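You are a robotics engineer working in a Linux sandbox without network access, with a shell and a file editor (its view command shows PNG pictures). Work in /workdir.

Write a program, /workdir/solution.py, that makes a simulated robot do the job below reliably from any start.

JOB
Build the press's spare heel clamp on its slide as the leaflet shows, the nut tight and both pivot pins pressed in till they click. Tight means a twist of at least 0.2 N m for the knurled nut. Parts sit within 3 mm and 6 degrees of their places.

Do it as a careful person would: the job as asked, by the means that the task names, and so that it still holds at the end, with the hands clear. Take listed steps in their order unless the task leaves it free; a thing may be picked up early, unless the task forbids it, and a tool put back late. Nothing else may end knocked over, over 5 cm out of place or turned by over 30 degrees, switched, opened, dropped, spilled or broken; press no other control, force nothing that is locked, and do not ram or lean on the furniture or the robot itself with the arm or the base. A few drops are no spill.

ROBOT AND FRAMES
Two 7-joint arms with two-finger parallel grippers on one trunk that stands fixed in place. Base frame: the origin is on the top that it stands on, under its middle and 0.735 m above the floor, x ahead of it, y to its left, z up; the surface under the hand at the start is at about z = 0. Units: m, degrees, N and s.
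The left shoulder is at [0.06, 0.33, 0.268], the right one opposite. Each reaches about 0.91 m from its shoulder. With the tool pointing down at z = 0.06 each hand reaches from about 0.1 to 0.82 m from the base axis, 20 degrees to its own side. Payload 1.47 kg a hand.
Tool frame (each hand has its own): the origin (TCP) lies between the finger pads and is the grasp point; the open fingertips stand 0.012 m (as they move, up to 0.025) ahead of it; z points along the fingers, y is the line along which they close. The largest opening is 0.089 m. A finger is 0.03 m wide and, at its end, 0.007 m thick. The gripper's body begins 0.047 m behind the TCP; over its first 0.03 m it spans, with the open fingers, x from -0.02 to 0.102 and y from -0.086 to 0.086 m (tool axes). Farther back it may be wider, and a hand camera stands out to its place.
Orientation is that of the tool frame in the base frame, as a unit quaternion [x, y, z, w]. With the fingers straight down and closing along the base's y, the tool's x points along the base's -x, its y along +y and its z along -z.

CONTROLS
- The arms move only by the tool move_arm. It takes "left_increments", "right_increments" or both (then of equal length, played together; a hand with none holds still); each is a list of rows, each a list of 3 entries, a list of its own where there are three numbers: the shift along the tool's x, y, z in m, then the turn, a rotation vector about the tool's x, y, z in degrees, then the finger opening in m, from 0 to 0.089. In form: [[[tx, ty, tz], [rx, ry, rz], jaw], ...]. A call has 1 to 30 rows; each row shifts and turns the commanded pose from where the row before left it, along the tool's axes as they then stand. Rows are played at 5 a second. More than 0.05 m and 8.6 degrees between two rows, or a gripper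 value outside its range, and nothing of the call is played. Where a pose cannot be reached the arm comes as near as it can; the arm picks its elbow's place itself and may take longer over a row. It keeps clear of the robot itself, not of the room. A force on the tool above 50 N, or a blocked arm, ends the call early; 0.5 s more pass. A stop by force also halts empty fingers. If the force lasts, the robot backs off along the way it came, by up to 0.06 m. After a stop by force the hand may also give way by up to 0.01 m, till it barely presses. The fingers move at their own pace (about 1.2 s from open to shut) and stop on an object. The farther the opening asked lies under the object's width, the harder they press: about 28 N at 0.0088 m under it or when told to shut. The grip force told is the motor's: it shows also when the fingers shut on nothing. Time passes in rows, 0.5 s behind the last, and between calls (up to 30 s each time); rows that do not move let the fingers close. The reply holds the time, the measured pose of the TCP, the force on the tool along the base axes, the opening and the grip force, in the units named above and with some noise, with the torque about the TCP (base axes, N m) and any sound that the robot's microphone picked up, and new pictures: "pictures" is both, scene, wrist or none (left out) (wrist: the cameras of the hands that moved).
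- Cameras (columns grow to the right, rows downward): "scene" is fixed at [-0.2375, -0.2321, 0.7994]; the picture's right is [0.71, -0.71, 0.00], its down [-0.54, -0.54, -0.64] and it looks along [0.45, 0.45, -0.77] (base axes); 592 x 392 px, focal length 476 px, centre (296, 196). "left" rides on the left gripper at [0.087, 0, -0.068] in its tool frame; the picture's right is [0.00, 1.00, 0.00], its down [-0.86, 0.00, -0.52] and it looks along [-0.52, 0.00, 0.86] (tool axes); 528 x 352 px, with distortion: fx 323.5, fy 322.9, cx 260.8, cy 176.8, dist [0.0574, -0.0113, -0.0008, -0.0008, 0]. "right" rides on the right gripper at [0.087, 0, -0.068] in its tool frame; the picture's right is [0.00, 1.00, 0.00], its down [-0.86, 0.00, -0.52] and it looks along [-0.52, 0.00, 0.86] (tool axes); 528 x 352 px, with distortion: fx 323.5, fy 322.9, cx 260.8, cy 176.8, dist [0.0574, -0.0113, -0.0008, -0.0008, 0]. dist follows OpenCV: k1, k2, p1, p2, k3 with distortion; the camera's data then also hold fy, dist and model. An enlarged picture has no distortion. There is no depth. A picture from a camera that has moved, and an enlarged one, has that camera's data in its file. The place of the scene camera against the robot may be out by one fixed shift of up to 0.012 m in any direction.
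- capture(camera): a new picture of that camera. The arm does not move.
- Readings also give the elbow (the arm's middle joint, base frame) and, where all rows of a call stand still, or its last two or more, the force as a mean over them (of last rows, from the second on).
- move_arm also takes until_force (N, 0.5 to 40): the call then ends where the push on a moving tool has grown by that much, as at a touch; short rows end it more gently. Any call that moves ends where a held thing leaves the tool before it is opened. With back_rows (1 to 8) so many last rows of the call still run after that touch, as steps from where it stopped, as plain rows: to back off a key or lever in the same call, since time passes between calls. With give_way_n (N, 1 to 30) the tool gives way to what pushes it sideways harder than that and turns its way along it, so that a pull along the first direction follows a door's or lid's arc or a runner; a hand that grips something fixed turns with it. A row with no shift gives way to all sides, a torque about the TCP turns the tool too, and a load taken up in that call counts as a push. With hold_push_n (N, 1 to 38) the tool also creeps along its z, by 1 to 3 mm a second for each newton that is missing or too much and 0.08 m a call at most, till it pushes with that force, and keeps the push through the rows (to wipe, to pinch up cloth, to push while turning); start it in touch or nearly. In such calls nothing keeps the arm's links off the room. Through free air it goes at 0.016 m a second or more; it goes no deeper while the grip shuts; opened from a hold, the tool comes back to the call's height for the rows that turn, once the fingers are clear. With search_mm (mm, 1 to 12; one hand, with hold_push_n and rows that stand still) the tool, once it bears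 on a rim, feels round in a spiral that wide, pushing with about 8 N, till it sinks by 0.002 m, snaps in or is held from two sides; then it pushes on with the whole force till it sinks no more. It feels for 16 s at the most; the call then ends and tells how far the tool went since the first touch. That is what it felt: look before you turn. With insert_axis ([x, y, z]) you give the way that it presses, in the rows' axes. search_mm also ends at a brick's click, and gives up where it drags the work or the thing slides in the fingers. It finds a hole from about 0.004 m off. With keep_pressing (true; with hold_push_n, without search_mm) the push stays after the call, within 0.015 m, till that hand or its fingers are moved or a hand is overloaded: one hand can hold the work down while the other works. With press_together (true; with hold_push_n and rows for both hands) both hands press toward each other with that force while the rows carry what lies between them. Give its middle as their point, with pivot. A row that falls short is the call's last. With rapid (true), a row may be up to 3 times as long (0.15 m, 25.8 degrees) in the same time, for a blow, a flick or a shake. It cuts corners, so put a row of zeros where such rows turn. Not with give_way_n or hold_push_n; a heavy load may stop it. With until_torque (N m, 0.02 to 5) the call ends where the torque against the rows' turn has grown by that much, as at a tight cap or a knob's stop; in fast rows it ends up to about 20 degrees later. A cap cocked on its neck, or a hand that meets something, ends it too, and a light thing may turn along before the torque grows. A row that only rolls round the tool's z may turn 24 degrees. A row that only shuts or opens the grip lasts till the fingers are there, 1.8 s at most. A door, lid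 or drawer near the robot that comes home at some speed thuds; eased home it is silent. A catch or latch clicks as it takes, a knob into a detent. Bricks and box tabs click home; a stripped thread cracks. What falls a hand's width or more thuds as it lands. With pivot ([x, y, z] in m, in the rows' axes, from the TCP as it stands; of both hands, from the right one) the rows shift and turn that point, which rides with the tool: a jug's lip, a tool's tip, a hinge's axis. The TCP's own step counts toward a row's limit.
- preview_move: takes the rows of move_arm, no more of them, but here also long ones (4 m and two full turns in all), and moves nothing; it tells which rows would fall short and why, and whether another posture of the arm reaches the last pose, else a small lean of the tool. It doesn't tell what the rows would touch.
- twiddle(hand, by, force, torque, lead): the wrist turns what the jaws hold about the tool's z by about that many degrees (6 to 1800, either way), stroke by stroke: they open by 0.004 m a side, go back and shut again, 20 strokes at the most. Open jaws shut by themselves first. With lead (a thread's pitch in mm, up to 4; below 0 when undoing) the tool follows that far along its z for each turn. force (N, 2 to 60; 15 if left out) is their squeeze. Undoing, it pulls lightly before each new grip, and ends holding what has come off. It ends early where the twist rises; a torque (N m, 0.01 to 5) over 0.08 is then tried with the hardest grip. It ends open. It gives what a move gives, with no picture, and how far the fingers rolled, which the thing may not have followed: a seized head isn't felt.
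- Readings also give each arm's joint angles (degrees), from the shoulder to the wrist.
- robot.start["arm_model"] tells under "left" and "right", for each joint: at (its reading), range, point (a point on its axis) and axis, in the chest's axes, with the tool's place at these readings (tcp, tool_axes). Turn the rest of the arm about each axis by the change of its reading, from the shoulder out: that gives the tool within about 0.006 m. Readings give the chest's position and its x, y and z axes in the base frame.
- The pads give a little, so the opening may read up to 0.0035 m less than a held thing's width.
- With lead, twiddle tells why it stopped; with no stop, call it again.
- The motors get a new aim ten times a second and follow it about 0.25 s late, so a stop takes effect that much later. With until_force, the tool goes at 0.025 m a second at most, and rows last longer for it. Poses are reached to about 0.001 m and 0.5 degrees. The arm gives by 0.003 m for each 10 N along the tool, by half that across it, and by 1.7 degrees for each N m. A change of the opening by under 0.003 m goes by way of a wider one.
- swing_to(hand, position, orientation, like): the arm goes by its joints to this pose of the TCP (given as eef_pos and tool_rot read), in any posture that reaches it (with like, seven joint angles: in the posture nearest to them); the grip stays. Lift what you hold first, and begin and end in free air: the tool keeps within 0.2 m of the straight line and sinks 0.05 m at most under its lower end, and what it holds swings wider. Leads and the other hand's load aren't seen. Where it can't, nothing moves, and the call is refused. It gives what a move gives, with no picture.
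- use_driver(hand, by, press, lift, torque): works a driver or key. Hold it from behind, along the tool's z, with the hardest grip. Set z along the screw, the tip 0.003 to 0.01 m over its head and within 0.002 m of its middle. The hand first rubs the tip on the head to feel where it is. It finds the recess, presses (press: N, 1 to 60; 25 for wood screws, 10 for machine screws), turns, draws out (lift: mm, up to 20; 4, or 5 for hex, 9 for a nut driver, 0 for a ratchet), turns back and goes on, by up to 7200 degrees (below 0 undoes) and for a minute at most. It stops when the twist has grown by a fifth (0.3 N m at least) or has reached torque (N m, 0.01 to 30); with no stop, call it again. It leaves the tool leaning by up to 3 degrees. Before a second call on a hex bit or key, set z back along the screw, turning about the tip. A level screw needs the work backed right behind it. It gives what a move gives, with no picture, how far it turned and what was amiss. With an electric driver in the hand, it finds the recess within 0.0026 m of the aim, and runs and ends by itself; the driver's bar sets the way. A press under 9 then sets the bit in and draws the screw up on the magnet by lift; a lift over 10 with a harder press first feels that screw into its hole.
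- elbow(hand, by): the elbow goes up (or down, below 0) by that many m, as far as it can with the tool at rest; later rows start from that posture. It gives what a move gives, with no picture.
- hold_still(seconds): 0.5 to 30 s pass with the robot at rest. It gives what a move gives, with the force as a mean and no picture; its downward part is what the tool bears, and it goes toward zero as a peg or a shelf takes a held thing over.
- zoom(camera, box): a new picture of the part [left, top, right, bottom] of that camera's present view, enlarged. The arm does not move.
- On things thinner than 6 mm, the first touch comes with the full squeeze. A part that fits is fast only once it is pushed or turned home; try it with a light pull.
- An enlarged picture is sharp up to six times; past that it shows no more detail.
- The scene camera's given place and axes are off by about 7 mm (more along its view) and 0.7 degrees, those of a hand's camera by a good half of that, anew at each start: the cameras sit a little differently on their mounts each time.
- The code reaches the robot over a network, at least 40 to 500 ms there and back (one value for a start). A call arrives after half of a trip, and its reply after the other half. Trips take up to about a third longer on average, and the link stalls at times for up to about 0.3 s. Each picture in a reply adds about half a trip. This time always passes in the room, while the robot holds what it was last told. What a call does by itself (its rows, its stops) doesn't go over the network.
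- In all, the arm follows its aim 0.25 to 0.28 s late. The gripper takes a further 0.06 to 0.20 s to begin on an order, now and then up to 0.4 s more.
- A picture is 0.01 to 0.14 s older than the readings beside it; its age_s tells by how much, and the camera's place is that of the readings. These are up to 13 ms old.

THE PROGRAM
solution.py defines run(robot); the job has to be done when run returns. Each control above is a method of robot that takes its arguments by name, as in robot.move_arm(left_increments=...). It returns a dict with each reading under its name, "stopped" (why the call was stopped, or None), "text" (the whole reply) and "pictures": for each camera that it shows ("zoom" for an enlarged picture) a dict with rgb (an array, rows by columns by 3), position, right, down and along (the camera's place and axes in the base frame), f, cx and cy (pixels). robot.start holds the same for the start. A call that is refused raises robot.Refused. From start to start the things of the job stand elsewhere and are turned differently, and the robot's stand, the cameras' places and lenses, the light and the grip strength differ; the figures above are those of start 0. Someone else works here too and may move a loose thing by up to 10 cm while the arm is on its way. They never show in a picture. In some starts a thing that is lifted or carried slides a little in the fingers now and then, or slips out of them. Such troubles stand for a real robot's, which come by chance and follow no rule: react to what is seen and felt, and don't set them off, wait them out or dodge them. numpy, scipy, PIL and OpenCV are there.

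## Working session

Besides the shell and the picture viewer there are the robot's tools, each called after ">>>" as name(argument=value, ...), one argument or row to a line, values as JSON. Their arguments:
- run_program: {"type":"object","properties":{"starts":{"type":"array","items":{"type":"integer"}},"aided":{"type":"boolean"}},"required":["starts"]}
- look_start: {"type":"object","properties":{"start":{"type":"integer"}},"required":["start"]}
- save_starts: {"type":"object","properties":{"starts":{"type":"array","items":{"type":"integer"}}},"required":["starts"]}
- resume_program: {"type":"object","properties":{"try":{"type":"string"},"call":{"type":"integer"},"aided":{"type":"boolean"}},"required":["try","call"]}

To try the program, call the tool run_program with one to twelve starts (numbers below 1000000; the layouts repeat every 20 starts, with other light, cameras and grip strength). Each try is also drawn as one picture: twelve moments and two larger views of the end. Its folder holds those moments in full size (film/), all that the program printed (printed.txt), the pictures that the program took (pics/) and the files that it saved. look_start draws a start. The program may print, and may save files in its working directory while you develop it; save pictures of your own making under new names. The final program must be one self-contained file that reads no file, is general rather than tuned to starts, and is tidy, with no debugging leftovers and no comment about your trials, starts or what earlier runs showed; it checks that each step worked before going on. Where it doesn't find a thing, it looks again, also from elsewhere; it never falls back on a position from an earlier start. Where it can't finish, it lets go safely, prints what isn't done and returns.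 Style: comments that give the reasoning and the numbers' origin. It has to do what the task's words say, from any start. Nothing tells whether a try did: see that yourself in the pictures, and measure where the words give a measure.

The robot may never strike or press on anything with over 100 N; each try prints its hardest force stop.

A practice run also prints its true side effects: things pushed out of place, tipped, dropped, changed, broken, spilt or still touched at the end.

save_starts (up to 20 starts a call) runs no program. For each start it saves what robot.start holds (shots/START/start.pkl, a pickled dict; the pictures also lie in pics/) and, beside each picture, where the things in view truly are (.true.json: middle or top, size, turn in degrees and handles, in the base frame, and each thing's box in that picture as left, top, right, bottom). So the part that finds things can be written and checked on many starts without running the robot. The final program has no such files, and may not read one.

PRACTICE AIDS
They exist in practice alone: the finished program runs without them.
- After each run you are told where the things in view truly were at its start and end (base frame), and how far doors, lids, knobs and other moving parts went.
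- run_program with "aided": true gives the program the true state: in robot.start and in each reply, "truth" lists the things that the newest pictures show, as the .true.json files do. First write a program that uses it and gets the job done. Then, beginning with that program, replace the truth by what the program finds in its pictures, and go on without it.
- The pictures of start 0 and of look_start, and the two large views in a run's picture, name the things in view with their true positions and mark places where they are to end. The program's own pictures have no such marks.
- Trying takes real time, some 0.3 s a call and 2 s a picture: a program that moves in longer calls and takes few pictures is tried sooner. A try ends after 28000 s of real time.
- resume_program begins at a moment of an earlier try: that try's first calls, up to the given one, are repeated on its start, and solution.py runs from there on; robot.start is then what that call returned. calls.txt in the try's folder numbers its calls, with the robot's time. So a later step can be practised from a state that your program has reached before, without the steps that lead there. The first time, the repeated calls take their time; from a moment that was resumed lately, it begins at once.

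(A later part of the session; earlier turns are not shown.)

```bash
cd /workdir && for r in 022 023 024 025; do echo "#$r"; cat runs/${r}_start13/dbg.txt runs/${r}_start13/printed.txt 2>/dev/null | grep -v "sight\|STATE\|choose\|^leaflet" | tail -14 | cut -c1-170; done; cat exp.py | head -50
```

```text
#022
90 True [-6.8  0.8 90.9] [ 0.9  0.2 -1.2] [-0.01 -0.03  0.02] 14.9 [ 65. -69. -32. 161. -32. 105.  -6.]
70 True [-7.2  0.3 70.6] [ 0.6  0.8 -1.8] [-0.03 -0.09 -0.01] 14.9 [ 64. -69. -34. 164. -34. 102.  -5.]
50 True [-7.5 -0.5 51.2] [ 0.6 -0.5 -1.6] [-0.06 -0.1   0.07] 14.9 [ 63. -69. -36. 167. -36.  99.  -5.]
35 True [-6.8  0.7 36.2] [ 0.9  0.3 -1.1] [-0.05 -0.02  0.  ] 14.9 [ 62. -67. -38. 169. -38.  96.  -5.]
20 True [ 2.9  0.  21.4] [ 1.   0.3 -2.1] [-0.01 -0.1   0.02] 14.8 [ 62. -64. -42. 169. -42.  92.  -6.]
5 True [3.4 0.4 5.8] [ 0.3  0.6 -1.8] [ 0.   -0.11  0.03] 14.8 [ 61. -62. -44. 171. -44.  88.  -5.]
#023
-45 40 True 72.9 73.8 [0.04, 0.078] 1
-45 15 True 73.3 74.5 [0.015, 0.052] 0
-45 4 True 72.7 73.8 [0.003, 0.04] 1
Traceback (most recent call last):
  File "solution.py", line 1498, in run
    h.play(h.sweep(h.aim,at(az,100,100),22))
    ~~~~~~^^^^^^^^^^^^^^^^^^^^^^^^^^^^^^^^^^
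  File "solution.py", line 712, in play
    raise Setback(f"the {self.side} hand did not get to its goal {stopped}")
<run_path>.Setback: the right hand did not get to its goal 
#024
45 80 True 74.1 75.1 [0.08, 0.117] 0 [0.082, 0.13, 0.036] 4.0
45 45 True 74.2 76.0 [0.045, 0.082] 0 [0.082, 0.13, 0.036] 5.0
30 110 True 64.9 66.5 [0.11, 0.147] 1 [0.082, 0.13, 0.036] 4.0
30 80 True 77.2 78.1 [0.079, 0.117] 1 [0.082, 0.13, 0.036] 4.0
15 110 True 67.1 67.9 [0.11, 0.148] 1 [0.082, 0.13, 0.036] 4.0
15 80 True 79.3 80.1 [0.079, 0.117] 0 [0.082, 0.13, 0.036] 4.0
0 110 True 68.3 70.0 [0.11, 0.148] 1 [0.082, 0.13, 0.036] 4.0
0 94 True 68.4 70.0 [0.094, 0.131] 0 [0.082, 0.13, 0.036] 4.0
0 88 True 68.4 69.9 [0.088, 0.125] 1 [0.082, 0.13, 0.036] 4.0
0 80 True 79.9 81.0 [0.079, 0.118] 1 [0.082, 0.13, 0.036] 4.0
-15 110 True 68.8 69.7 [0.11, 0.147] 1 [0.082, 0.13, 0.036] 4.0
-15 80 True 78.8 79.9 [0.08, 0.119] 1 [0.082, 0.13, 0.036] 4.0
-30 110 True 68.6 69.3 [0.109, 0.148] 1 [0.082, 0.13, 0.036] 4.0
-30 80 True 76.9 78.2 [0.08, 0.118] 1 [0.082, 0.13, 0.036] 4.0
#025
import pickle
np.set_printoptions(suppress=True,linewidth=200,precision=2)
def run(robot):
    s=pickle.load(open('/workdir/shots/13/start.pkl','rb'))
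    class R:
        start=dict(s,**{k:v for k,v in robot.start.items() if k not in('pictures','arm_model')})
        def __getattr__(self,k): return getattr(robot,k)
    h=Hand(R(),'right'); h.jaw=0
    l=pickle.load(open('/workdir/runs/018_start13/log.pkl','rb'))[15]; hold=inv(l['items'][0][1])@l['tool']
    h.rise(60,20)
    def at(az,r,z): return flat(60,-330,z,az)@flat(113+r,37.5)@hold
    for az,zs in ((60,(110,80,45)),(45,(110,80,45)),(30,(110,80)),(15,(110,80)),(0,(110,94,88,80)),(-15,(110,80)),(-30,(110,80))):
        h.play(h.sweep(h.aim,at(az,100,110),22))
        for z in zs:
            h.line(at(az,100,z),10)
            st=h.line(at(az,45,z),1.5,until_force=2)
            t=[t for t in robot.capture(camera='right')['truth'] if 'band' in t['name']][0]
            B=flat(*1000*np.array(t['centre']),t['yaw']+90)
            print(az,z,st,(norm(carry(h.T@inv(hold),(-113,-37.5,0))[:2]-(60,-330))).round(1),norm(carry(B,(-65,-37.5,0))[:2]-(60,-330)).round(1),t['foot_top_z'],t['tilt'],t['size'],t['yaw']+90-az)
            h.line(at(az,100,z),10)
```

```bash
cd /workdir && wc -l src/*.py && cat build.sh && cat lint.py && cat src/a_geom.py src/b_solid.py
```

```text
    84 src/a_geom.py
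   117 src/b_solid.py
    83 src/c_models.py
   262 src/d_vision.py
   270 src/e_motion.py
   212 src/f_parts.py
   201 src/g_job.py
   133 src/h_finder.py
   480 src/i_assembly.py
    16 src/y_run.py
    63 src/z_dev.py
  1921 total
#!/bin/bash
# build.sh [dev ["python config"]] | build.sh exp.py
cd /workdir; python3 - "$1" "$2" <<'P'
import glob,sys
fs=sorted(glob.glob('src/[a-y]_*.py'))+(['src/z_dev.py'] if sys.argv[1] else [])
if sys.argv[1] not in ('','dev'): fs.append(sys.argv[1])
s='\n\n\n'.join(open(f).read().strip('\n') for f in fs)+'\n'
if not sys.argv[1]: s=''.join(l for l in s.splitlines(True) if not l.rstrip().endswith('#D'))
s=s.replace('#CONFIG',sys.argv[2])
compile(s,'solution.py','exec'); open('solution.py','w').write(s)
P
import ast,builtins,symtable,re,sys
src=open('/workdir/solution.py').read(); top=symtable.symtable(src,'s','exec')
defined={s.get_name() for s in top.get_symbols() if s.is_assigned() or s.is_imported()}|set(dir(builtins))
def walk(t):
    for s in t.get_symbols():
        if s.is_global() and s.is_referenced() and s.get_name() not in defined: print('undefined',s.get_name(),'in',t.get_name())
    for c in t.get_children(): walk(c)
walk(top)
for n in ast.walk(ast.parse(src)):
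    if isinstance(n,(ast.FunctionDef,ast.ClassDef)) and len(re.findall(r'\b'+n.name+r'\b',src))<2 and not n.name.startswith('__'): print('unused',n.name)
for s in top.get_symbols():
    if len(re.findall(r'\b'+s.get_name()+r'\b',src))<2: print('unused',s.get_name())
print('long lines',[(i+1,len(l)) for i,l in enumerate(src.split('\n')) if len(l)>125], 'lines',src.count('\n'))
import contextlib
import dataclasses
import functools
import itertools
from types import SimpleNamespace

import cv2
import numpy as np
from scipy.linalg import expm, logm
from scipy.spatial import ConvexHull
from scipy.spatial.transform import Rotation


# ---------------------------------------------------------------- poses

def pose(at=(0, 0, 0), turn=(0, 0, 0)):
    """4 x 4 pose from a position and a rotation vector."""
    T = np.eye(4)
    T[:3, :3] = cv2.Rodrigues(np.radians(np.asarray(turn, float)))[0]
    T[:3, 3] = at
    return T


def flat(x=0.0, y=0.0, z=0.0, yaw=0.0):
    return pose((x, y, z), (0, 0, yaw))


def downward(x=0.0, y=0.0, z=0.0, yaw=0.0):
    """Tool pose with the fingers straight down and the camera's side toward yaw."""
    return flat(x, y, z, yaw) @ np.diag([1.0, -1.0, -1.0, 1.0])


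def inv(T):
    return np.linalg.inv(T)


def carry(T, points):
    return np.asarray(points, float) @ T[:3, :3].T + T[:3, 3]


def turn_of(T):
    return Rotation.from_matrix(T[:3, :3]).as_rotvec(degrees=True)


def yaw_of(T):
    return np.degrees(np.arctan2(T[1, 0] - T[0, 1], T[0, 0] + T[1, 1]))


def tilt_of(T):
    return np.degrees(np.arccos(np.clip(T[2, 2], -1, 1)))


def resting(T, like):
    """T's place and heading, with the height and the tilt of the pose `like`."""
    return flat(*T[:2, 3], 0, yaw_of(T @ inv(like))) @ flat(*-like[:2, 3]) @ like


def gliding(start, goal, count):
    """Poses from start (left out) to goal; where the two share a point, they turn about it."""
    twist = logm(goal @ inv(start)).real
    return [expm(twist * k / count) @ start for k in range(1, count + 1)]


def wrap(angle):
    return (angle + 180) % 360 - 180


def norm(v):
    return np.linalg.norm(v, axis=-1)


def unit(v):
    return v / np.maximum(norm(v), 1e-9)[..., None]


def arc(x, y, r, start, end, count):
    a = np.radians(np.linspace(start, end, count))
    return np.c_[x + r * np.cos(a), y + r * np.sin(a)]


def rounded(x0, x1, y0, y1, r):
    """Outline of a rectangle with round corners."""
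    return np.vstack([arc(x1 - r, y1 - r, r, 0, 90, 7), arc(x0 + r, y1 - r, r, 90, 180, 7),
                      arc(x0 + r, y0 + r, r, 180, 270, 7), arc(x1 - r, y0 + r, r, 270, 360, 7)])
# ---------------------------------------------------------------- shapes

class Solid:
    """A part as a union of upright prisms and turned bodies, less its bores.

    It gives the edges that a camera should see and tells what it hides."""

    def __init__(self, spacing):
        self.spacing = spacing  # between the points sampled along an edge
        self.cells = min(5, 20 / spacing)  # raster cells per mm in a prism's inside test
        self.prisms, self.bodies, self.bores = [], [], []
        self.points, self.tangents, self.faint = np.zeros((0, 3)), np.zeros((0, 3)), []

    def _add_edge(self, outline, z, spacing):
        loop = np.vstack([outline, outline[:1]])
        steps = np.diff(loop, axis=0)
        run = np.r_[0, np.cumsum(norm(steps))]
        count = max(8, int(run[-1] / spacing))
        at = (np.arange(count) + 0.5) * run[-1] / count
        k = np.searchsorted(run, at) - 1
        along = unit(steps[k])
        xy = loop[k] + along * (at - run[k])[:, None]
        self.points = np.vstack([self.points, np.c_[xy, np.full(count, z)]])
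        self.tangents = np.vstack([self.tangents, np.c_[along, np.zeros(count)]])

    def _add_circle(self, x, y, r, z):
        self._add_edge(arc(x, y, r, 0, 358, 180), z, min(self.spacing, r / 3))

    def prism(self, outline, z0, z1):
        outline = np.asarray(outline, float)
        corner = outline.min(0) - 3 / self.cells
        cells = (outline - corner) * self.cells
        raster = np.zeros(np.ceil(cells.max(0)[::-1] + 3).astype(int), np.uint8)
        cv2.fillPoly(raster, [np.round(cells).astype(np.int32)], 1)
        self.prisms.append((outline, z0, z1, corner, cv2.erode(raster, None) > 0))
        self._add_edge(outline, z1, self.spacing)
        self._add_edge(outline, z0, 2.5 * self.spacing)  # a foot blurs into its shadow: fewer samples
        return self

    def body(self, x, y, profile, faint=()):
        """Turned body from (radius, z) pairs, z rising; the corners listed as `faint` show only in its outline."""
        self.bodies.append((np.array([x, y], float), np.array(profile, float)))
        for k, (r, z) in enumerate(profile):
            first = len(self.points)
            self._add_circle(x, y, r, z)
            if k in faint:
                self.faint += range(first, len(self.points))
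        return self

    def bore(self, x, y, r, z0, z1):
        self.bores.append((np.array([x, y], float), r, z0, z1))
        self._add_circle(x, y, r, z1)
        return self

    def printed(self, start, end):
        """A line printed on the surface."""
        start, end = np.asarray(start, float), np.asarray(end, float)
        points = np.linspace(start, end, int(norm(end - start) / self.spacing))
        self.points = np.vstack([self.points, points])
        self.tangents = np.vstack([self.tangents, np.tile(unit(end - start), (len(points), 1))])

    def bounds(self):
        corners = [np.r_[xy, z] for outline, z0, z1, _, _ in self.prisms for xy in outline for z in (z0, z1)]
        corners += [np.r_[centre + side * r, z] for centre, profile in self.bodies for r, z in profile for side in (-1, 1)]
        return np.min(corners, axis=0), np.max(corners, axis=0)

    def contains(self, points):
        xy, z = points[..., :2], points[..., 2]
        inside = np.zeros(z.shape, bool)
        for _, z0, z1, corner, raster in self.prisms:
            level = (z > z0) & (z < z1)
            cell = np.clip(np.round((xy[level] - corner) * self.cells).astype(int), 0, np.array(raster.shape[::-1]) - 1)
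            inside[level] |= raster[cell[:, 1], cell[:, 0]]
        for centre, profile in self.bodies:
            level = (z > profile[0, 1]) & (z < profile[-1, 1])
            inside[level] |= norm(xy[level] - centre) < np.interp(z[level], profile[:, 1], profile[:, 0]) - 0.15
        for centre, r, z0, z1 in self.bores:
            inside[inside] = (norm(xy[inside] - centre) > r + 0.15) | (z[inside] < z0) | (z[inside] > z1)
        return inside

    def hides(self, points, eye):
        """Which of the points this solid hides from the eye (all in its own frame)."""
        steps = np.r_[0.5, 1, 1.7, np.arange(2.5, 20, 1.5), np.arange(20, 80, 3.0)]
        return self.contains(points[:, None] + unit(eye - points)[:, None] * steps[:, None]).any(1)

    def edges(self, eye):
        """Points and tangents of the edges in sight of the eye, with the turned bodies' flanks."""
        points, tangents = [self.points], [self.tangents]
        for centre, profile in self.bodies:
            to_eye = eye[:2] - centre
            for (r0, z0), (r1, z1) in zip(profile[:-1], profile[1:]):
                if r0 != r1 or z1 - z0 < 3 or norm(to_eye) < 2 * r0:
                    continue
                z = np.arange(z0 + 1, z1 - 0.5, min(self.spacing, 1.5))
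                for side in (-1, 1):
                    a = np.arctan2(to_eye[1], to_eye[0]) + side * np.arccos(r0 / norm(to_eye))
                    xy = centre + r0 * np.array([np.cos(a), np.sin(a)])
                    points.append(np.c_[np.tile(xy, (len(z), 1)), z])
                    tangents.append(np.tile([0.0, 0.0, 1.0], (len(z), 1)))
        points, tangents = np.vstack(points), np.vstack(tangents)
        seen = ~self.hides(points, eye)
        seen[self.faint] &= ~self.hides(points[self.faint], 2 * points[self.faint] - eye)
        return points[seen], tangents[seen]

    def patches(self):
        """Flat or convex pieces of the surface, as corner points, that together fill the silhouette."""
        pieces = []
        for outline, z0, z1, _, _ in self.prisms[:1]:  # further prisms are fittings of another colour
            outline = cv2.approxPolyDP(outline.astype(np.float32), 0.5, True)[:, 0]
            foot, top = (np.c_[outline, np.full(len(outline), z)] for z in (z0, z1))
            pieces += [(foot, False), (top, False)]
            pieces += [(np.array([foot[k - 1], foot[k], top[k], top[k - 1]]), False) for k in range(len(top))]
        for centre, profile in [] if self.prisms else self.bodies:
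            rims = [np.c_[arc(*centre, r, 0, 345, 24), np.full(24, z)] for r, z in profile]
            pieces += [(np.vstack(pair), True) for pair in zip(rims[:-1], rims[1:])]
        return pieces
```

```bash
cd /workdir && cat src/c_models.py src/d_vision.py
```

```text
# All sizes below were measured on the parts with the hand cameras.

def make_slide():
    """Origin: on the bench, on the axis of the boss; x points to the threaded stud."""
    slide = Solid(4).prism(rounded(-62, 128, -98, 98, 10), 0, 18)
    slide.body(0, 0, [(10, 18), (10, 26)]).bore(0, 0, 5.1, 2, 26)
    slide.body(71, 0, [(3.85, 18), (3.85, 42), (3, 44)], faint=[1])
    for side in (-1, 1):
        slide.bore(20, side * 68, 4.25, 2, 18)
        slide.body(-14, side * 66, [(4, 18), (4, 25.5), (1.9, 28.7)], faint=[1])
        slide.prism([(56, side * 18.6), (88, side * 18.6), (88, side * 22.6), (56, side * 22.6)], 18, 25)
        for x in (-52.2, 117.8):
            slide.body(x, side * 88, [(3.8, 18), (3.8, 20.7)], faint=[0])
    return slide


def make_band():
    """Origin: under the hole in the tab; the open end points to -x."""
    wall = np.vstack([[(-113, -41)], arc(-61, 0, 41, -90, 90, 37), [(-113, 41), (-113, 34.1)],
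                      arc(-61, 0, 31.1, 90, -90, 37), [(-113, -34.1)]])
    return Solid(2).prism(wall, 0, 36).prism(rounded(-27, 16.8, -15.8, 15.8, 4), 0, 10).bore(0, 0, 4.8, -1, 10)


def make_arm(side):
    """Origin: under the pivot hole. The green arm (side -1) mirrors the red one."""
    outline = np.array([(-62, -25.7), (-60, -2), (-46, 10), (0, 15), (16, 11), (94, 3), (99, -2), (99, -10),
                        (94, -15), (16, -13), (-38, -14), (-44, -25.7)]) * (1, side)
    arm = Solid(2).prism(outline, 0, 12).bore(0, 0, 4.5, -1, 12).bore(-34, -2 * side, 4.65, -1, 12)
    return arm.body(88, -6 * side, [(4, 12), (4, 23.5), (1.7, 26.7)], faint=[1])


def make_leaflet_grid():
    """The lines between the leaflet's pictures, on its sloping face."""
    def on_face(y, up):
        return -97 + 0.443 * up, y, 0.895 * up

    grid = Solid(6)
    for up in (5, 98, 183):
        grid.printed(on_face(-203, up), on_face(203, up))
    for y, up in ((-203, 5), (-101, 98), (0, 5), (101, 98), (203, 5)):
        grid.printed(on_face(y, up), on_face(y, 183))
    return grid


SLIDE = make_slide()
BAND = make_band()
RING = Solid(1.5).body(0, 0, [(17.95, 0), (17.95, 12)]).bore(0, 0, 10.5, -1, 12)
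NUT = Solid(1.2).body(0, 0, [(8, 0), (8, 5.99), (13.6, 6), (13.6, 16.3), (12.25, 18)], faint=[1])
NUT.bore(0, 0, 4.4, -1, 18).bore(0, 0, 4.4, -1, 0)  # both rims: it may fall upside down
TIE_BAR = Solid(2).prism(rounded(-74, 74, -10, 10, 9.99), 0, 10).bore(62, 0, 4.9, -1, 10).bore(-62, 0, 4.9, -1, 10)
# A pin's origin lies under its collar.
LAST_PIN = Solid(1.2).body(0, 0, [(2.7, -24), (4.9, -21.5), (4.9, -0.01), (13.2, 0), (13.9, 0.8), (13.9, 11.2),
                                  (13.2, 12), (5, 12.01), (5, 41.2), (2.8, 44.3)], faint=[1, 2, 3, 6, 8])
PIVOT_PIN = Solid(1).body(0, 0, [(2.2, -24), (4, -21), (4, -0.01), (9, 0), (9, 2), (7.4, 2.01), (7.4, 12.7),
                                 (9, 12.71), (9, 15.2), (8.5, 16)], faint=[1, 2, 5, 6, 8])
PIN_BLOCK = Solid(3).prism(rounded(-75, 75, -22, 22, 4), 0, 28)
BLOCK_TOP = 28

# What the hands must keep off. The leaflet is a wedge on its side: x runs from its front to its back.
LEAFLET = Solid(50).prism([(-97, 0), (97, 0), (48, 265), (34, 265)], -210, 210)
LEAFLET_UPRIGHT = pose(turn=(90, 0, 0))
LEAFLET_GRID = make_leaflet_grid()
TRUNK = Solid(50).prism(rounded(-115, 68, -28, 28, 5), 70, 115).body(0, 0, [(48, 0), (48, 75), (21, 76), (21, 400)])
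# To the touch, an arm's base reaches further ahead than it looks; the second body covers that with a margin of 5.
ARM_BASE = Solid(50).body(0, 0, [(65, 0), (65, 12), (48, 13), (48, 200)])
ARM_BASE.body(18.5, 0, [(67, 0), (67, 88), (55, 89), (55, 200)])
SHOULDER = {"left": np.array([60, 330, 268.0]), "right": np.array([60, -330, 268.0])}


def fingertip(width):
    """How far the fingertips stand ahead of the TCP: they swing on links as the jaws move."""
    return np.interp(width, [0, 20, 36, 60, 75, 89], [24.4, 25.2, 24.6, 21.3, 17.6, 12.5])


def hand_boxes(width):
    """The gripper as boxes (x0, x1, y0, y1, z0, z1) in the tool frame, the fingers first."""
    tip, half = fingertip(width), width / 2
    finger = [(-15, 15, half, half + 7.3, tip - 42, tip),             # pad plate
              (-7.5, 7.5, half + 7, half + 13.5, tip - 42, tip - 11),  # bar on its back
              (-14, 14, half + 3, half + 18, -47, tip - 40)]           # knuckle
    link = [(-7, 7, half + 18, half + 32, -60, tip - 48), (-7, 7, half + 32, min(half + 55, 86), -75, tip - 57)]
    pairs = [b for x0, x1, y0, y1, z0, z1 in finger + link for b in ((x0, x1, y0, y1, z0, z1), (x0, x1, -y1, -y0, z0, z1))]
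    return pairs + [(-30, 30, -54, 54, -90, -45), (-50, 50, -54, 54, -190, -90), (60, 110, -16, 16, -110, -62)]
# ---------------------------------------------------------------- seeing

# Hue range (degrees), saturation range and brightness range (bench = 1) once the bench is balanced to BENCH_TINT.
BENCH_TINT = np.array([1.0, 0.93, 0.79], np.float32)
COLOURS = {
    "red": [((-25, 11), (0.36, 1), (0.12, 9))],
    "orange": [((10, 33), (0.62, 1), (0.12, 9))],
    "brass": [((29, 75), (0.48, 1), (0.2, 9)),
              ((35, 90), (0.25, 1), (1.15, 9)), ((0, 360), (0, 1), (1.33, 9))],  # where it glints
    "wood": [((20, 44), (0.36, 0.8), (0.25, 9))],
    "green": [((85, 175), (0.25, 1), (0.08, 9))],
    "slate": [((170, 280), (0.04, 0.6), (0.12, 0.95)), ((0, 360), (0, 0.1), (0.12, 0.6))],
    "black": [((0, 360), (0, 1), (0, 0.48))],
    "steel": [((0, 360), (0, 0.12), (0.3, 9))],
}


class View:
    """One undistorted picture with its camera; for a hand camera also the tool's pose and the fingers' mask."""

    def __init__(self, picture, mount_error=None, tool=None, width=None):
        self.rgb = np.ascontiguousarray(picture["rgb"])
        self.size = np.array(self.rgb.shape[1::-1])
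        self.f, self.centre = picture["f"], np.array([picture["cx"], picture["cy"]])
        self.stated = pose(1000 * np.array(picture["position"]))
        self.stated[:3, :3] = Rotation.from_matrix(np.c_[picture["right"], picture["down"], picture["along"]]).as_matrix()
        self.calibrated = mount_error is not None
        self.camera = self.stated @ mount_error if self.calibrated else self.stated
        self.tool = tool
        self.tones = 16 * np.sqrt(self.rgb.astype(np.float32) + 4)  # the root lifts edges between dark faces
        self.fingers = np.zeros(self.rgb.shape[:2], np.uint8)
        for x0, x1, y0, y1, z0, z1 in [] if tool is None else hand_boxes(width)[:6]:
            corners = list(itertools.product((x0 - 1, x1 + 1), (y0 - 0.7, y1 + 0.7), (z0, z1 + 1)))
            cv2.fillConvexPoly(self.fingers, cv2.convexHull(self.project(carry(tool, corners)).astype(np.int32)), 1)
        self._hsv = None

    @property
    def eye(self):
        return self.camera[:3, 3]

    def project(self, points, camera=None):
        camera = self.camera if camera is None else camera
        local = (np.asarray(points, float) - camera[:3, 3]) @ camera[:3, :3]
        return local[..., :2] / np.maximum(local[..., 2:], 1) * self.f + self.centre

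    def on_level(self, pixel, z):
        """Where the pixel's ray meets the height z (far off if it does not point down)."""
        ray = self.camera[:3, :3] @ np.r_[(np.asarray(pixel) - self.centre) / self.f, 1]
        return self.eye + ray * (z - self.eye[2]) / min(ray[2], -0.01)

    def scale(self, point):
        """Pixels per mm at a point."""
        return self.f / max((point - self.eye) @ self.camera[:3, 2], 1)

    def shows(self, pixels):
        cell = np.clip(pixels, 0, self.size - 1).astype(int)
        return ((pixels > 2) & (pixels < self.size - 2)).all(-1) & (self.fingers[cell[..., 1], cell[..., 0]] == 0)

    def mask(self, colour):
        if self._hsv is None:
            smooth = cv2.GaussianBlur(self.rgb, (0, 0), 0.8).astype(np.float32)
            raw = cv2.cvtColor(smooth, cv2.COLOR_RGB2HSV)
            bench = (raw[..., 0] > 15) & (raw[..., 0] < 90) & (raw[..., 1] > 0.08) & (raw[..., 1] < 0.42) & (raw[..., 2] > 60)
            tint = np.median(smooth[bench], axis=0) if bench.mean() > 0.05 else 160 * BENCH_TINT
            self._hsv = cv2.cvtColor(smooth * (BENCH_TINT / tint), cv2.COLOR_RGB2HSV)
        h, s, v = cv2.split(self._hsv)
        return (self.fingers == 0) & np.any([((h - h0) % 360 <= h1 - h0) & (s >= s0) & (s <= s1) & (v >= v0) & (v <= v1)
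                                             for (h0, h1), (s0, s1), (v0, v1) in COLOURS[colour]], axis=0)

    def nearest_edges(self, pixels, normals, reach):
        """Offset along each normal to the likeliest edge within reach (pixels), and that edge's contrast."""
        steps = np.arange(-np.ceil(reach) - 2, np.ceil(reach) + 2.1, 0.5)
        line = pixels[:, None] + normals[:, None] * steps[:, None] - 0.5
        aside = 1.2 * normals[:, None, ::-1] * (1, -1)
        profile = sum(cv2.remap(self.tones, (line + k * aside).astype(np.float32), None, cv2.INTER_LINEAR,
                                borderMode=cv2.BORDER_REPLICATE) for k in (-1, 0, 1)) / 3
        contrast, steps = norm(profile[:, 4:] - profile[:, :-4]), steps[3:-3]
        before, here, after = contrast[:, :-2], contrast[:, 1:-1], contrast[:, 2:]
        peaks = here * ((here > before) & (here >= after) & (here > EDGE_CONTRAST))
        best = np.arange(len(pixels)), (np.sqrt(peaks) * np.exp(-(steps / reach) ** 2)).argmax(1)
        bend = np.minimum(before[best] - 2 * here[best] + after[best], -1e-6)
        return steps[best[1]] + np.clip(0.25 * (before[best] - after[best]) / bend, -0.5, 0.5), peaks[best]


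EDGE_CONTRAST = 8  # about three times the cameras' grain on the scale of View.tones
# How far a fit may stray from its first guess: shifts along, then turns about the axes of the frame it works in.
ON_BENCH = (50, 50, 0.05, 0.05, 0.05, 30)
ON_BENCH_ROUGHLY = (50, 50, 1.5, 0.3, 0.3, 30)  # takes up the error of a camera that is not calibrated
ANY_WAY = (20, 20, 20, 20, 20, 20)
IN_JAWS = (3, 0.5, 3, 0.5, 5, 3)


def match_edges(solid, T, view, reach, others=()):
    """The solid's edge points in sight, their pixels and normals, and the picture's edges next to them."""
    points, tangents = solid.edges(carry(inv(T), view.eye))
    world = carry(T, points)
    keep = view.shows(view.project(world))
    for other, place in others:
        keep[keep] = ~other.hides(carry(inv(place), world[keep]), carry(inv(place), view.eye))
    if keep.sum() < 8:
        return None
    points, pixels = points[keep], view.project(world[keep])
    normals = unit(view.project(carry(T, points + 0.1 * tangents[keep])) - pixels)[:, ::-1] * (1, -1)
    scale = view.scale(world[keep].mean(0))
    offsets, contrast = view.nearest_edges(pixels, normals, max(2, reach * scale))
    return SimpleNamespace(points=points, pixels=pixels, normals=normals, offsets=offsets, contrast=contrast,
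                           scale=scale, view=view, share=keep.mean())


def support(solid, T, view, others=(), pixels=0.8):
    """The share of the solid's visible edges that the picture bears out."""
    found = match_edges(solid, T, view, 0.6, others)
    if found is None:
        return 0.0
    close = (found.contrast > 0) & (np.abs(found.offsets) < max(pixels, 0.35 * found.scale))
    return close.mean() * min(1, found.share / 0.3)


def fit(solid, T, views, reaches, freedom=ON_BENCH, axes=None, others=(), mount=False, anchor=None):
    """Moves the pose T till the solid's edges lie on those of the pictures (robust Gauss-Newton).

    The steps are taken in the frame `axes`, and `freedom` counts from `anchor`. With `mount`, the camera's place on
    the hand is fitted as well and the views are updated."""
    anchor = T if anchor is None else anchor
    axes = pose(carry(anchor, solid.points.mean(0))) if axes is None else axes
    first, cameras = inv(axes) @ anchor, [view.camera for view in views]
    stiffness = 1 / np.array(tuple(freedom) + (MOUNT_FREEDOM if mount else ())) ** 2
    start = inv(axes) @ T @ inv(first)
    state = np.r_[start[:3, 3], turn_of(start), np.zeros(len(stiffness) - 6)]

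    def placed(x):
        return axes @ pose(x[:3], x[3:6]) @ first

    def camera_of(x, k):
        return cameras[k] @ pose(x[6:9], x[9:]) if mount else cameras[k]

    for reach in reaches:
        rows, misses, weights = [], [], []
        for k, view in enumerate(views):
            found = match_edges(solid, placed(state), view, reach, others)
            if found is None:
                continue
            moved = [view.project(carry(placed(x), found.points), camera_of(x, k)) for x in state + 0.01 * np.eye(len(state))]
            rows.append(((np.array(moved) - found.pixels) * found.normals).sum(2).T / (0.01 * found.scale))
            misses.append(found.offsets / found.scale)
            weights.append(np.minimum(found.contrast / 40, 1))
        if not rows:
            break
        rows, misses, weights = np.vstack(rows), np.concatenate(misses), np.concatenate(weights)
        step = np.zeros(len(state))
        for spread in reach * np.linspace(1, 0.3, 5):
            # Neighbouring samples err alike, so each counts as no better than about half the reach.
            w = weights / (1 + ((misses - rows @ step) / spread) ** 2) ** 2 / (0.5 * reach) ** 2
            step = np.linalg.solve(rows.T @ (rows * w[:, None]) + np.diag(stiffness), rows.T @ (w * misses) - stiffness * state)
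        state += step
        for k, view in enumerate(views):
            view.camera = camera_of(state, k)
    return placed(state)


MOUNT_FREEDOM = (4, 4, 4, 0.5, 0.5, 0.5)  # the stated error of a hand camera


def best_first(scored):
    return sorted(scored, key=lambda entry: -entry[0])


def cheapest_first(priced):
    return sorted(priced, key=lambda entry: entry[0])


def refine(solid, T, view, freedom=ON_BENCH, axes=None, others=(), nudges=(1.3,)):
    """The best (support, pose) of several fits begun round T: a single fit may catch on a neighbouring edge."""
    up, side = view.camera[:3, 1], view.camera[:3, 0]
    if freedom[2] < 1:
        up = unit(up * (1, 1, 0))
    rough = fit(solid, T, [view], (3, 2, 1.5, 1), freedom, axes, others)
    starts = [T, rough] + [pose(sign * nudge * way) @ rough for nudge in nudges for sign in (-1, 1) for way in (up, side)]
    fits = [fit(solid, start, [view], (0.9, 0.6, 0.45), freedom, axes, others, anchor=T) for start in starts]
    return best_first((support(solid, T, view, others), T) for T in fits)[0]


def silhouette(pieces, T, view, shrink):
    """The pieces drawn at the pose T in a picture shrunk by that factor, and the drawing's corner in it."""
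    pixels = view.project(carry(T, np.vstack([corners for corners, _ in pieces]))) * shrink
    corner = np.floor(pixels.min(0)).astype(int) - 4
    drawing = np.zeros(np.minimum(np.ceil(pixels.max(0)).astype(int) + 4 - corner, 600)[::-1], np.uint8)
    ends = np.cumsum([len(corners) for corners, _ in pieces])
    for polygon, (_, convex) in zip(np.split(((pixels - corner - 0.5) * 8).astype(np.int32), ends), pieces):
        cv2.fillPoly(drawing, [cv2.convexHull(polygon) if convex else polygon], 1, shift=3)
    return drawing.astype(np.float32), corner


def find(solid, colour, lies, view, near=None, within=np.inf, others=()):
    """Places where the picture shows the solid, best first, as (score, pose).

    `lies` are its possible attitudes on the bench. Their silhouettes are slid over each patch of the solid's
    colour; the best matches are then fitted to the edges, and the score joins colour and edges."""
    middle = (solid.points.min(0) + solid.points.max(0)) / 2
    length = np.ptp(solid.points, axis=0).max()
    height = carry(lies[0], middle)[2]
    scale = view.scale(view.on_level(view.size / 2, height) if near is None else np.r_[near[:2], height])
    shrink = min(1, 70 / (length * scale))
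    span = length * scale * shrink
    coloured = cv2.resize(view.mask(colour).astype(np.float32), None, fx=shrink, fy=shrink, interpolation=cv2.INTER_AREA)
    hidden = cv2.resize(view.fingers.astype(np.float32), coloured.shape[::-1], interpolation=cv2.INTER_AREA)
    pad, slack = 700, int(0.4 * span) + 2
    padded = np.pad(coloured + 0.3 * hidden, pad, constant_values=0.3)  # what is out of sight may be either
    density = cv2.GaussianBlur(coloured, (0, 0), max(1, span / 5), borderType=cv2.BORDER_CONSTANT)
    apart = np.ones((2 * int(span / 4) + 3,) * 2, np.uint8)
    rows, columns = np.nonzero((density == cv2.dilate(density, apart)) & (density > 0.08))
    seeds = [view.on_level((np.array([columns[k], rows[k]]) + 0.5) / shrink, height)
             for k in np.argsort(-density[rows, columns])[:100]]
    seeds = [s for s in seeds if norm(s[:2]) < 1100 and (near is None or norm(s[:2] - near[:2]) < within + length / 2)]
    pieces = solid.patches()

    def slid(T):
        drawing, corner = silhouette(pieces, T, view, shrink)
        left, top = np.clip(corner + pad - slack, 0, None)
        window = padded[top:top + drawing.shape[0] + 2 * slack, left:left + drawing.shape[1] + 2 * slack]
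        if window.shape != (drawing.shape[0] + 2 * slack, drawing.shape[1] + 2 * slack):
            return 0, T
        rim = cv2.dilate(drawing, np.ones((7, 7))) - drawing
        likeness = cv2.matchTemplate(window, drawing / max(drawing.sum(), 1) - rim / max(rim.sum(), 1), cv2.TM_CCORR)
        _, best, _, shift = cv2.minMaxLoc(likeness)
        centre = carry(T, middle)
        return best, pose(view.on_level(view.project(centre) + (np.array(shift) - slack) / shrink, centre[2]) - centre) @ T

    guesses = best_first(slid(pose(np.r_[(seed - carry(lie, middle))[:2], 0]) @ lie) for seed in seeds[:16] for lie in lies)
    guesses = best_first(slid(slid(T)[1]) for _, T in guesses[:40])  # from near by, a shift changes the silhouette
    reaches = np.array([5, 4, 3, 2, 1.2, 0.8]) * (1 if length > 100 else 0.6)
    tried, results = [], []
    for likeness, T in guesses:
        if likeness < max(0.3, 0.6 * guesses[0][0]) or len(tried) == 8:
            break
        if all(norm(turn_of(inv(T) @ old)) > 25 or norm(carry(T, middle) - carry(old, middle)) > length / 4 for old in tried):
            tried.append(T)
            T = fit(solid, T, [view], reaches, ON_BENCH if view.calibrated else ON_BENCH_ROUGHLY, others=others)
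            results.append((0.75 * support(solid, T, view, others) + 0.25 * likeness, T))
    return best_first(results)


def turned(lie, period=360, step=8):
    """One attitude at every heading."""
    return [flat(yaw=yaw) @ lie for yaw in np.arange(0, period, step)]


def fit_askew(solid, guesses, eye, views, others):
    """The best (support, pose) of fits begun at the guesses, also nearer to the eye or further, level or leaning."""
    lean = min(25, 1600 / np.ptp(solid.points, axis=0).max())  # about what a step of 28 under one end gives
    turns = lean * np.array([(0, 0, 0), (1, 0, 0), (-1, 0, 0), (0, 1, 0), (0, -1, 0)])
    fits = []
    for rise, turn, T in itertools.product((0, 9, -9, 18, -18, 28), turns, guesses):
        middle = carry(T, np.mean(solid.bounds, axis=0))
        if middle[2] + rise > 0:
            start = pose(middle + rise * (eye - middle) / (eye - middle)[2], turn) @ pose(-middle) @ T
            fitted = fit(solid, start, views, (6, 5, 4, 3, 2, 1.5, 1, 0.7), ANY_WAY, others=others)
            sunk = max(0, -2 - carry(fitted, solid.points)[:, 2].min())  # into the bench
            fits.append((np.mean([support(solid, fitted, view, others) for view in views]) - sunk / 15, fitted))
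            if fits[-1][0] > 0.85:
                break
    return best_first(fits)[0]
```

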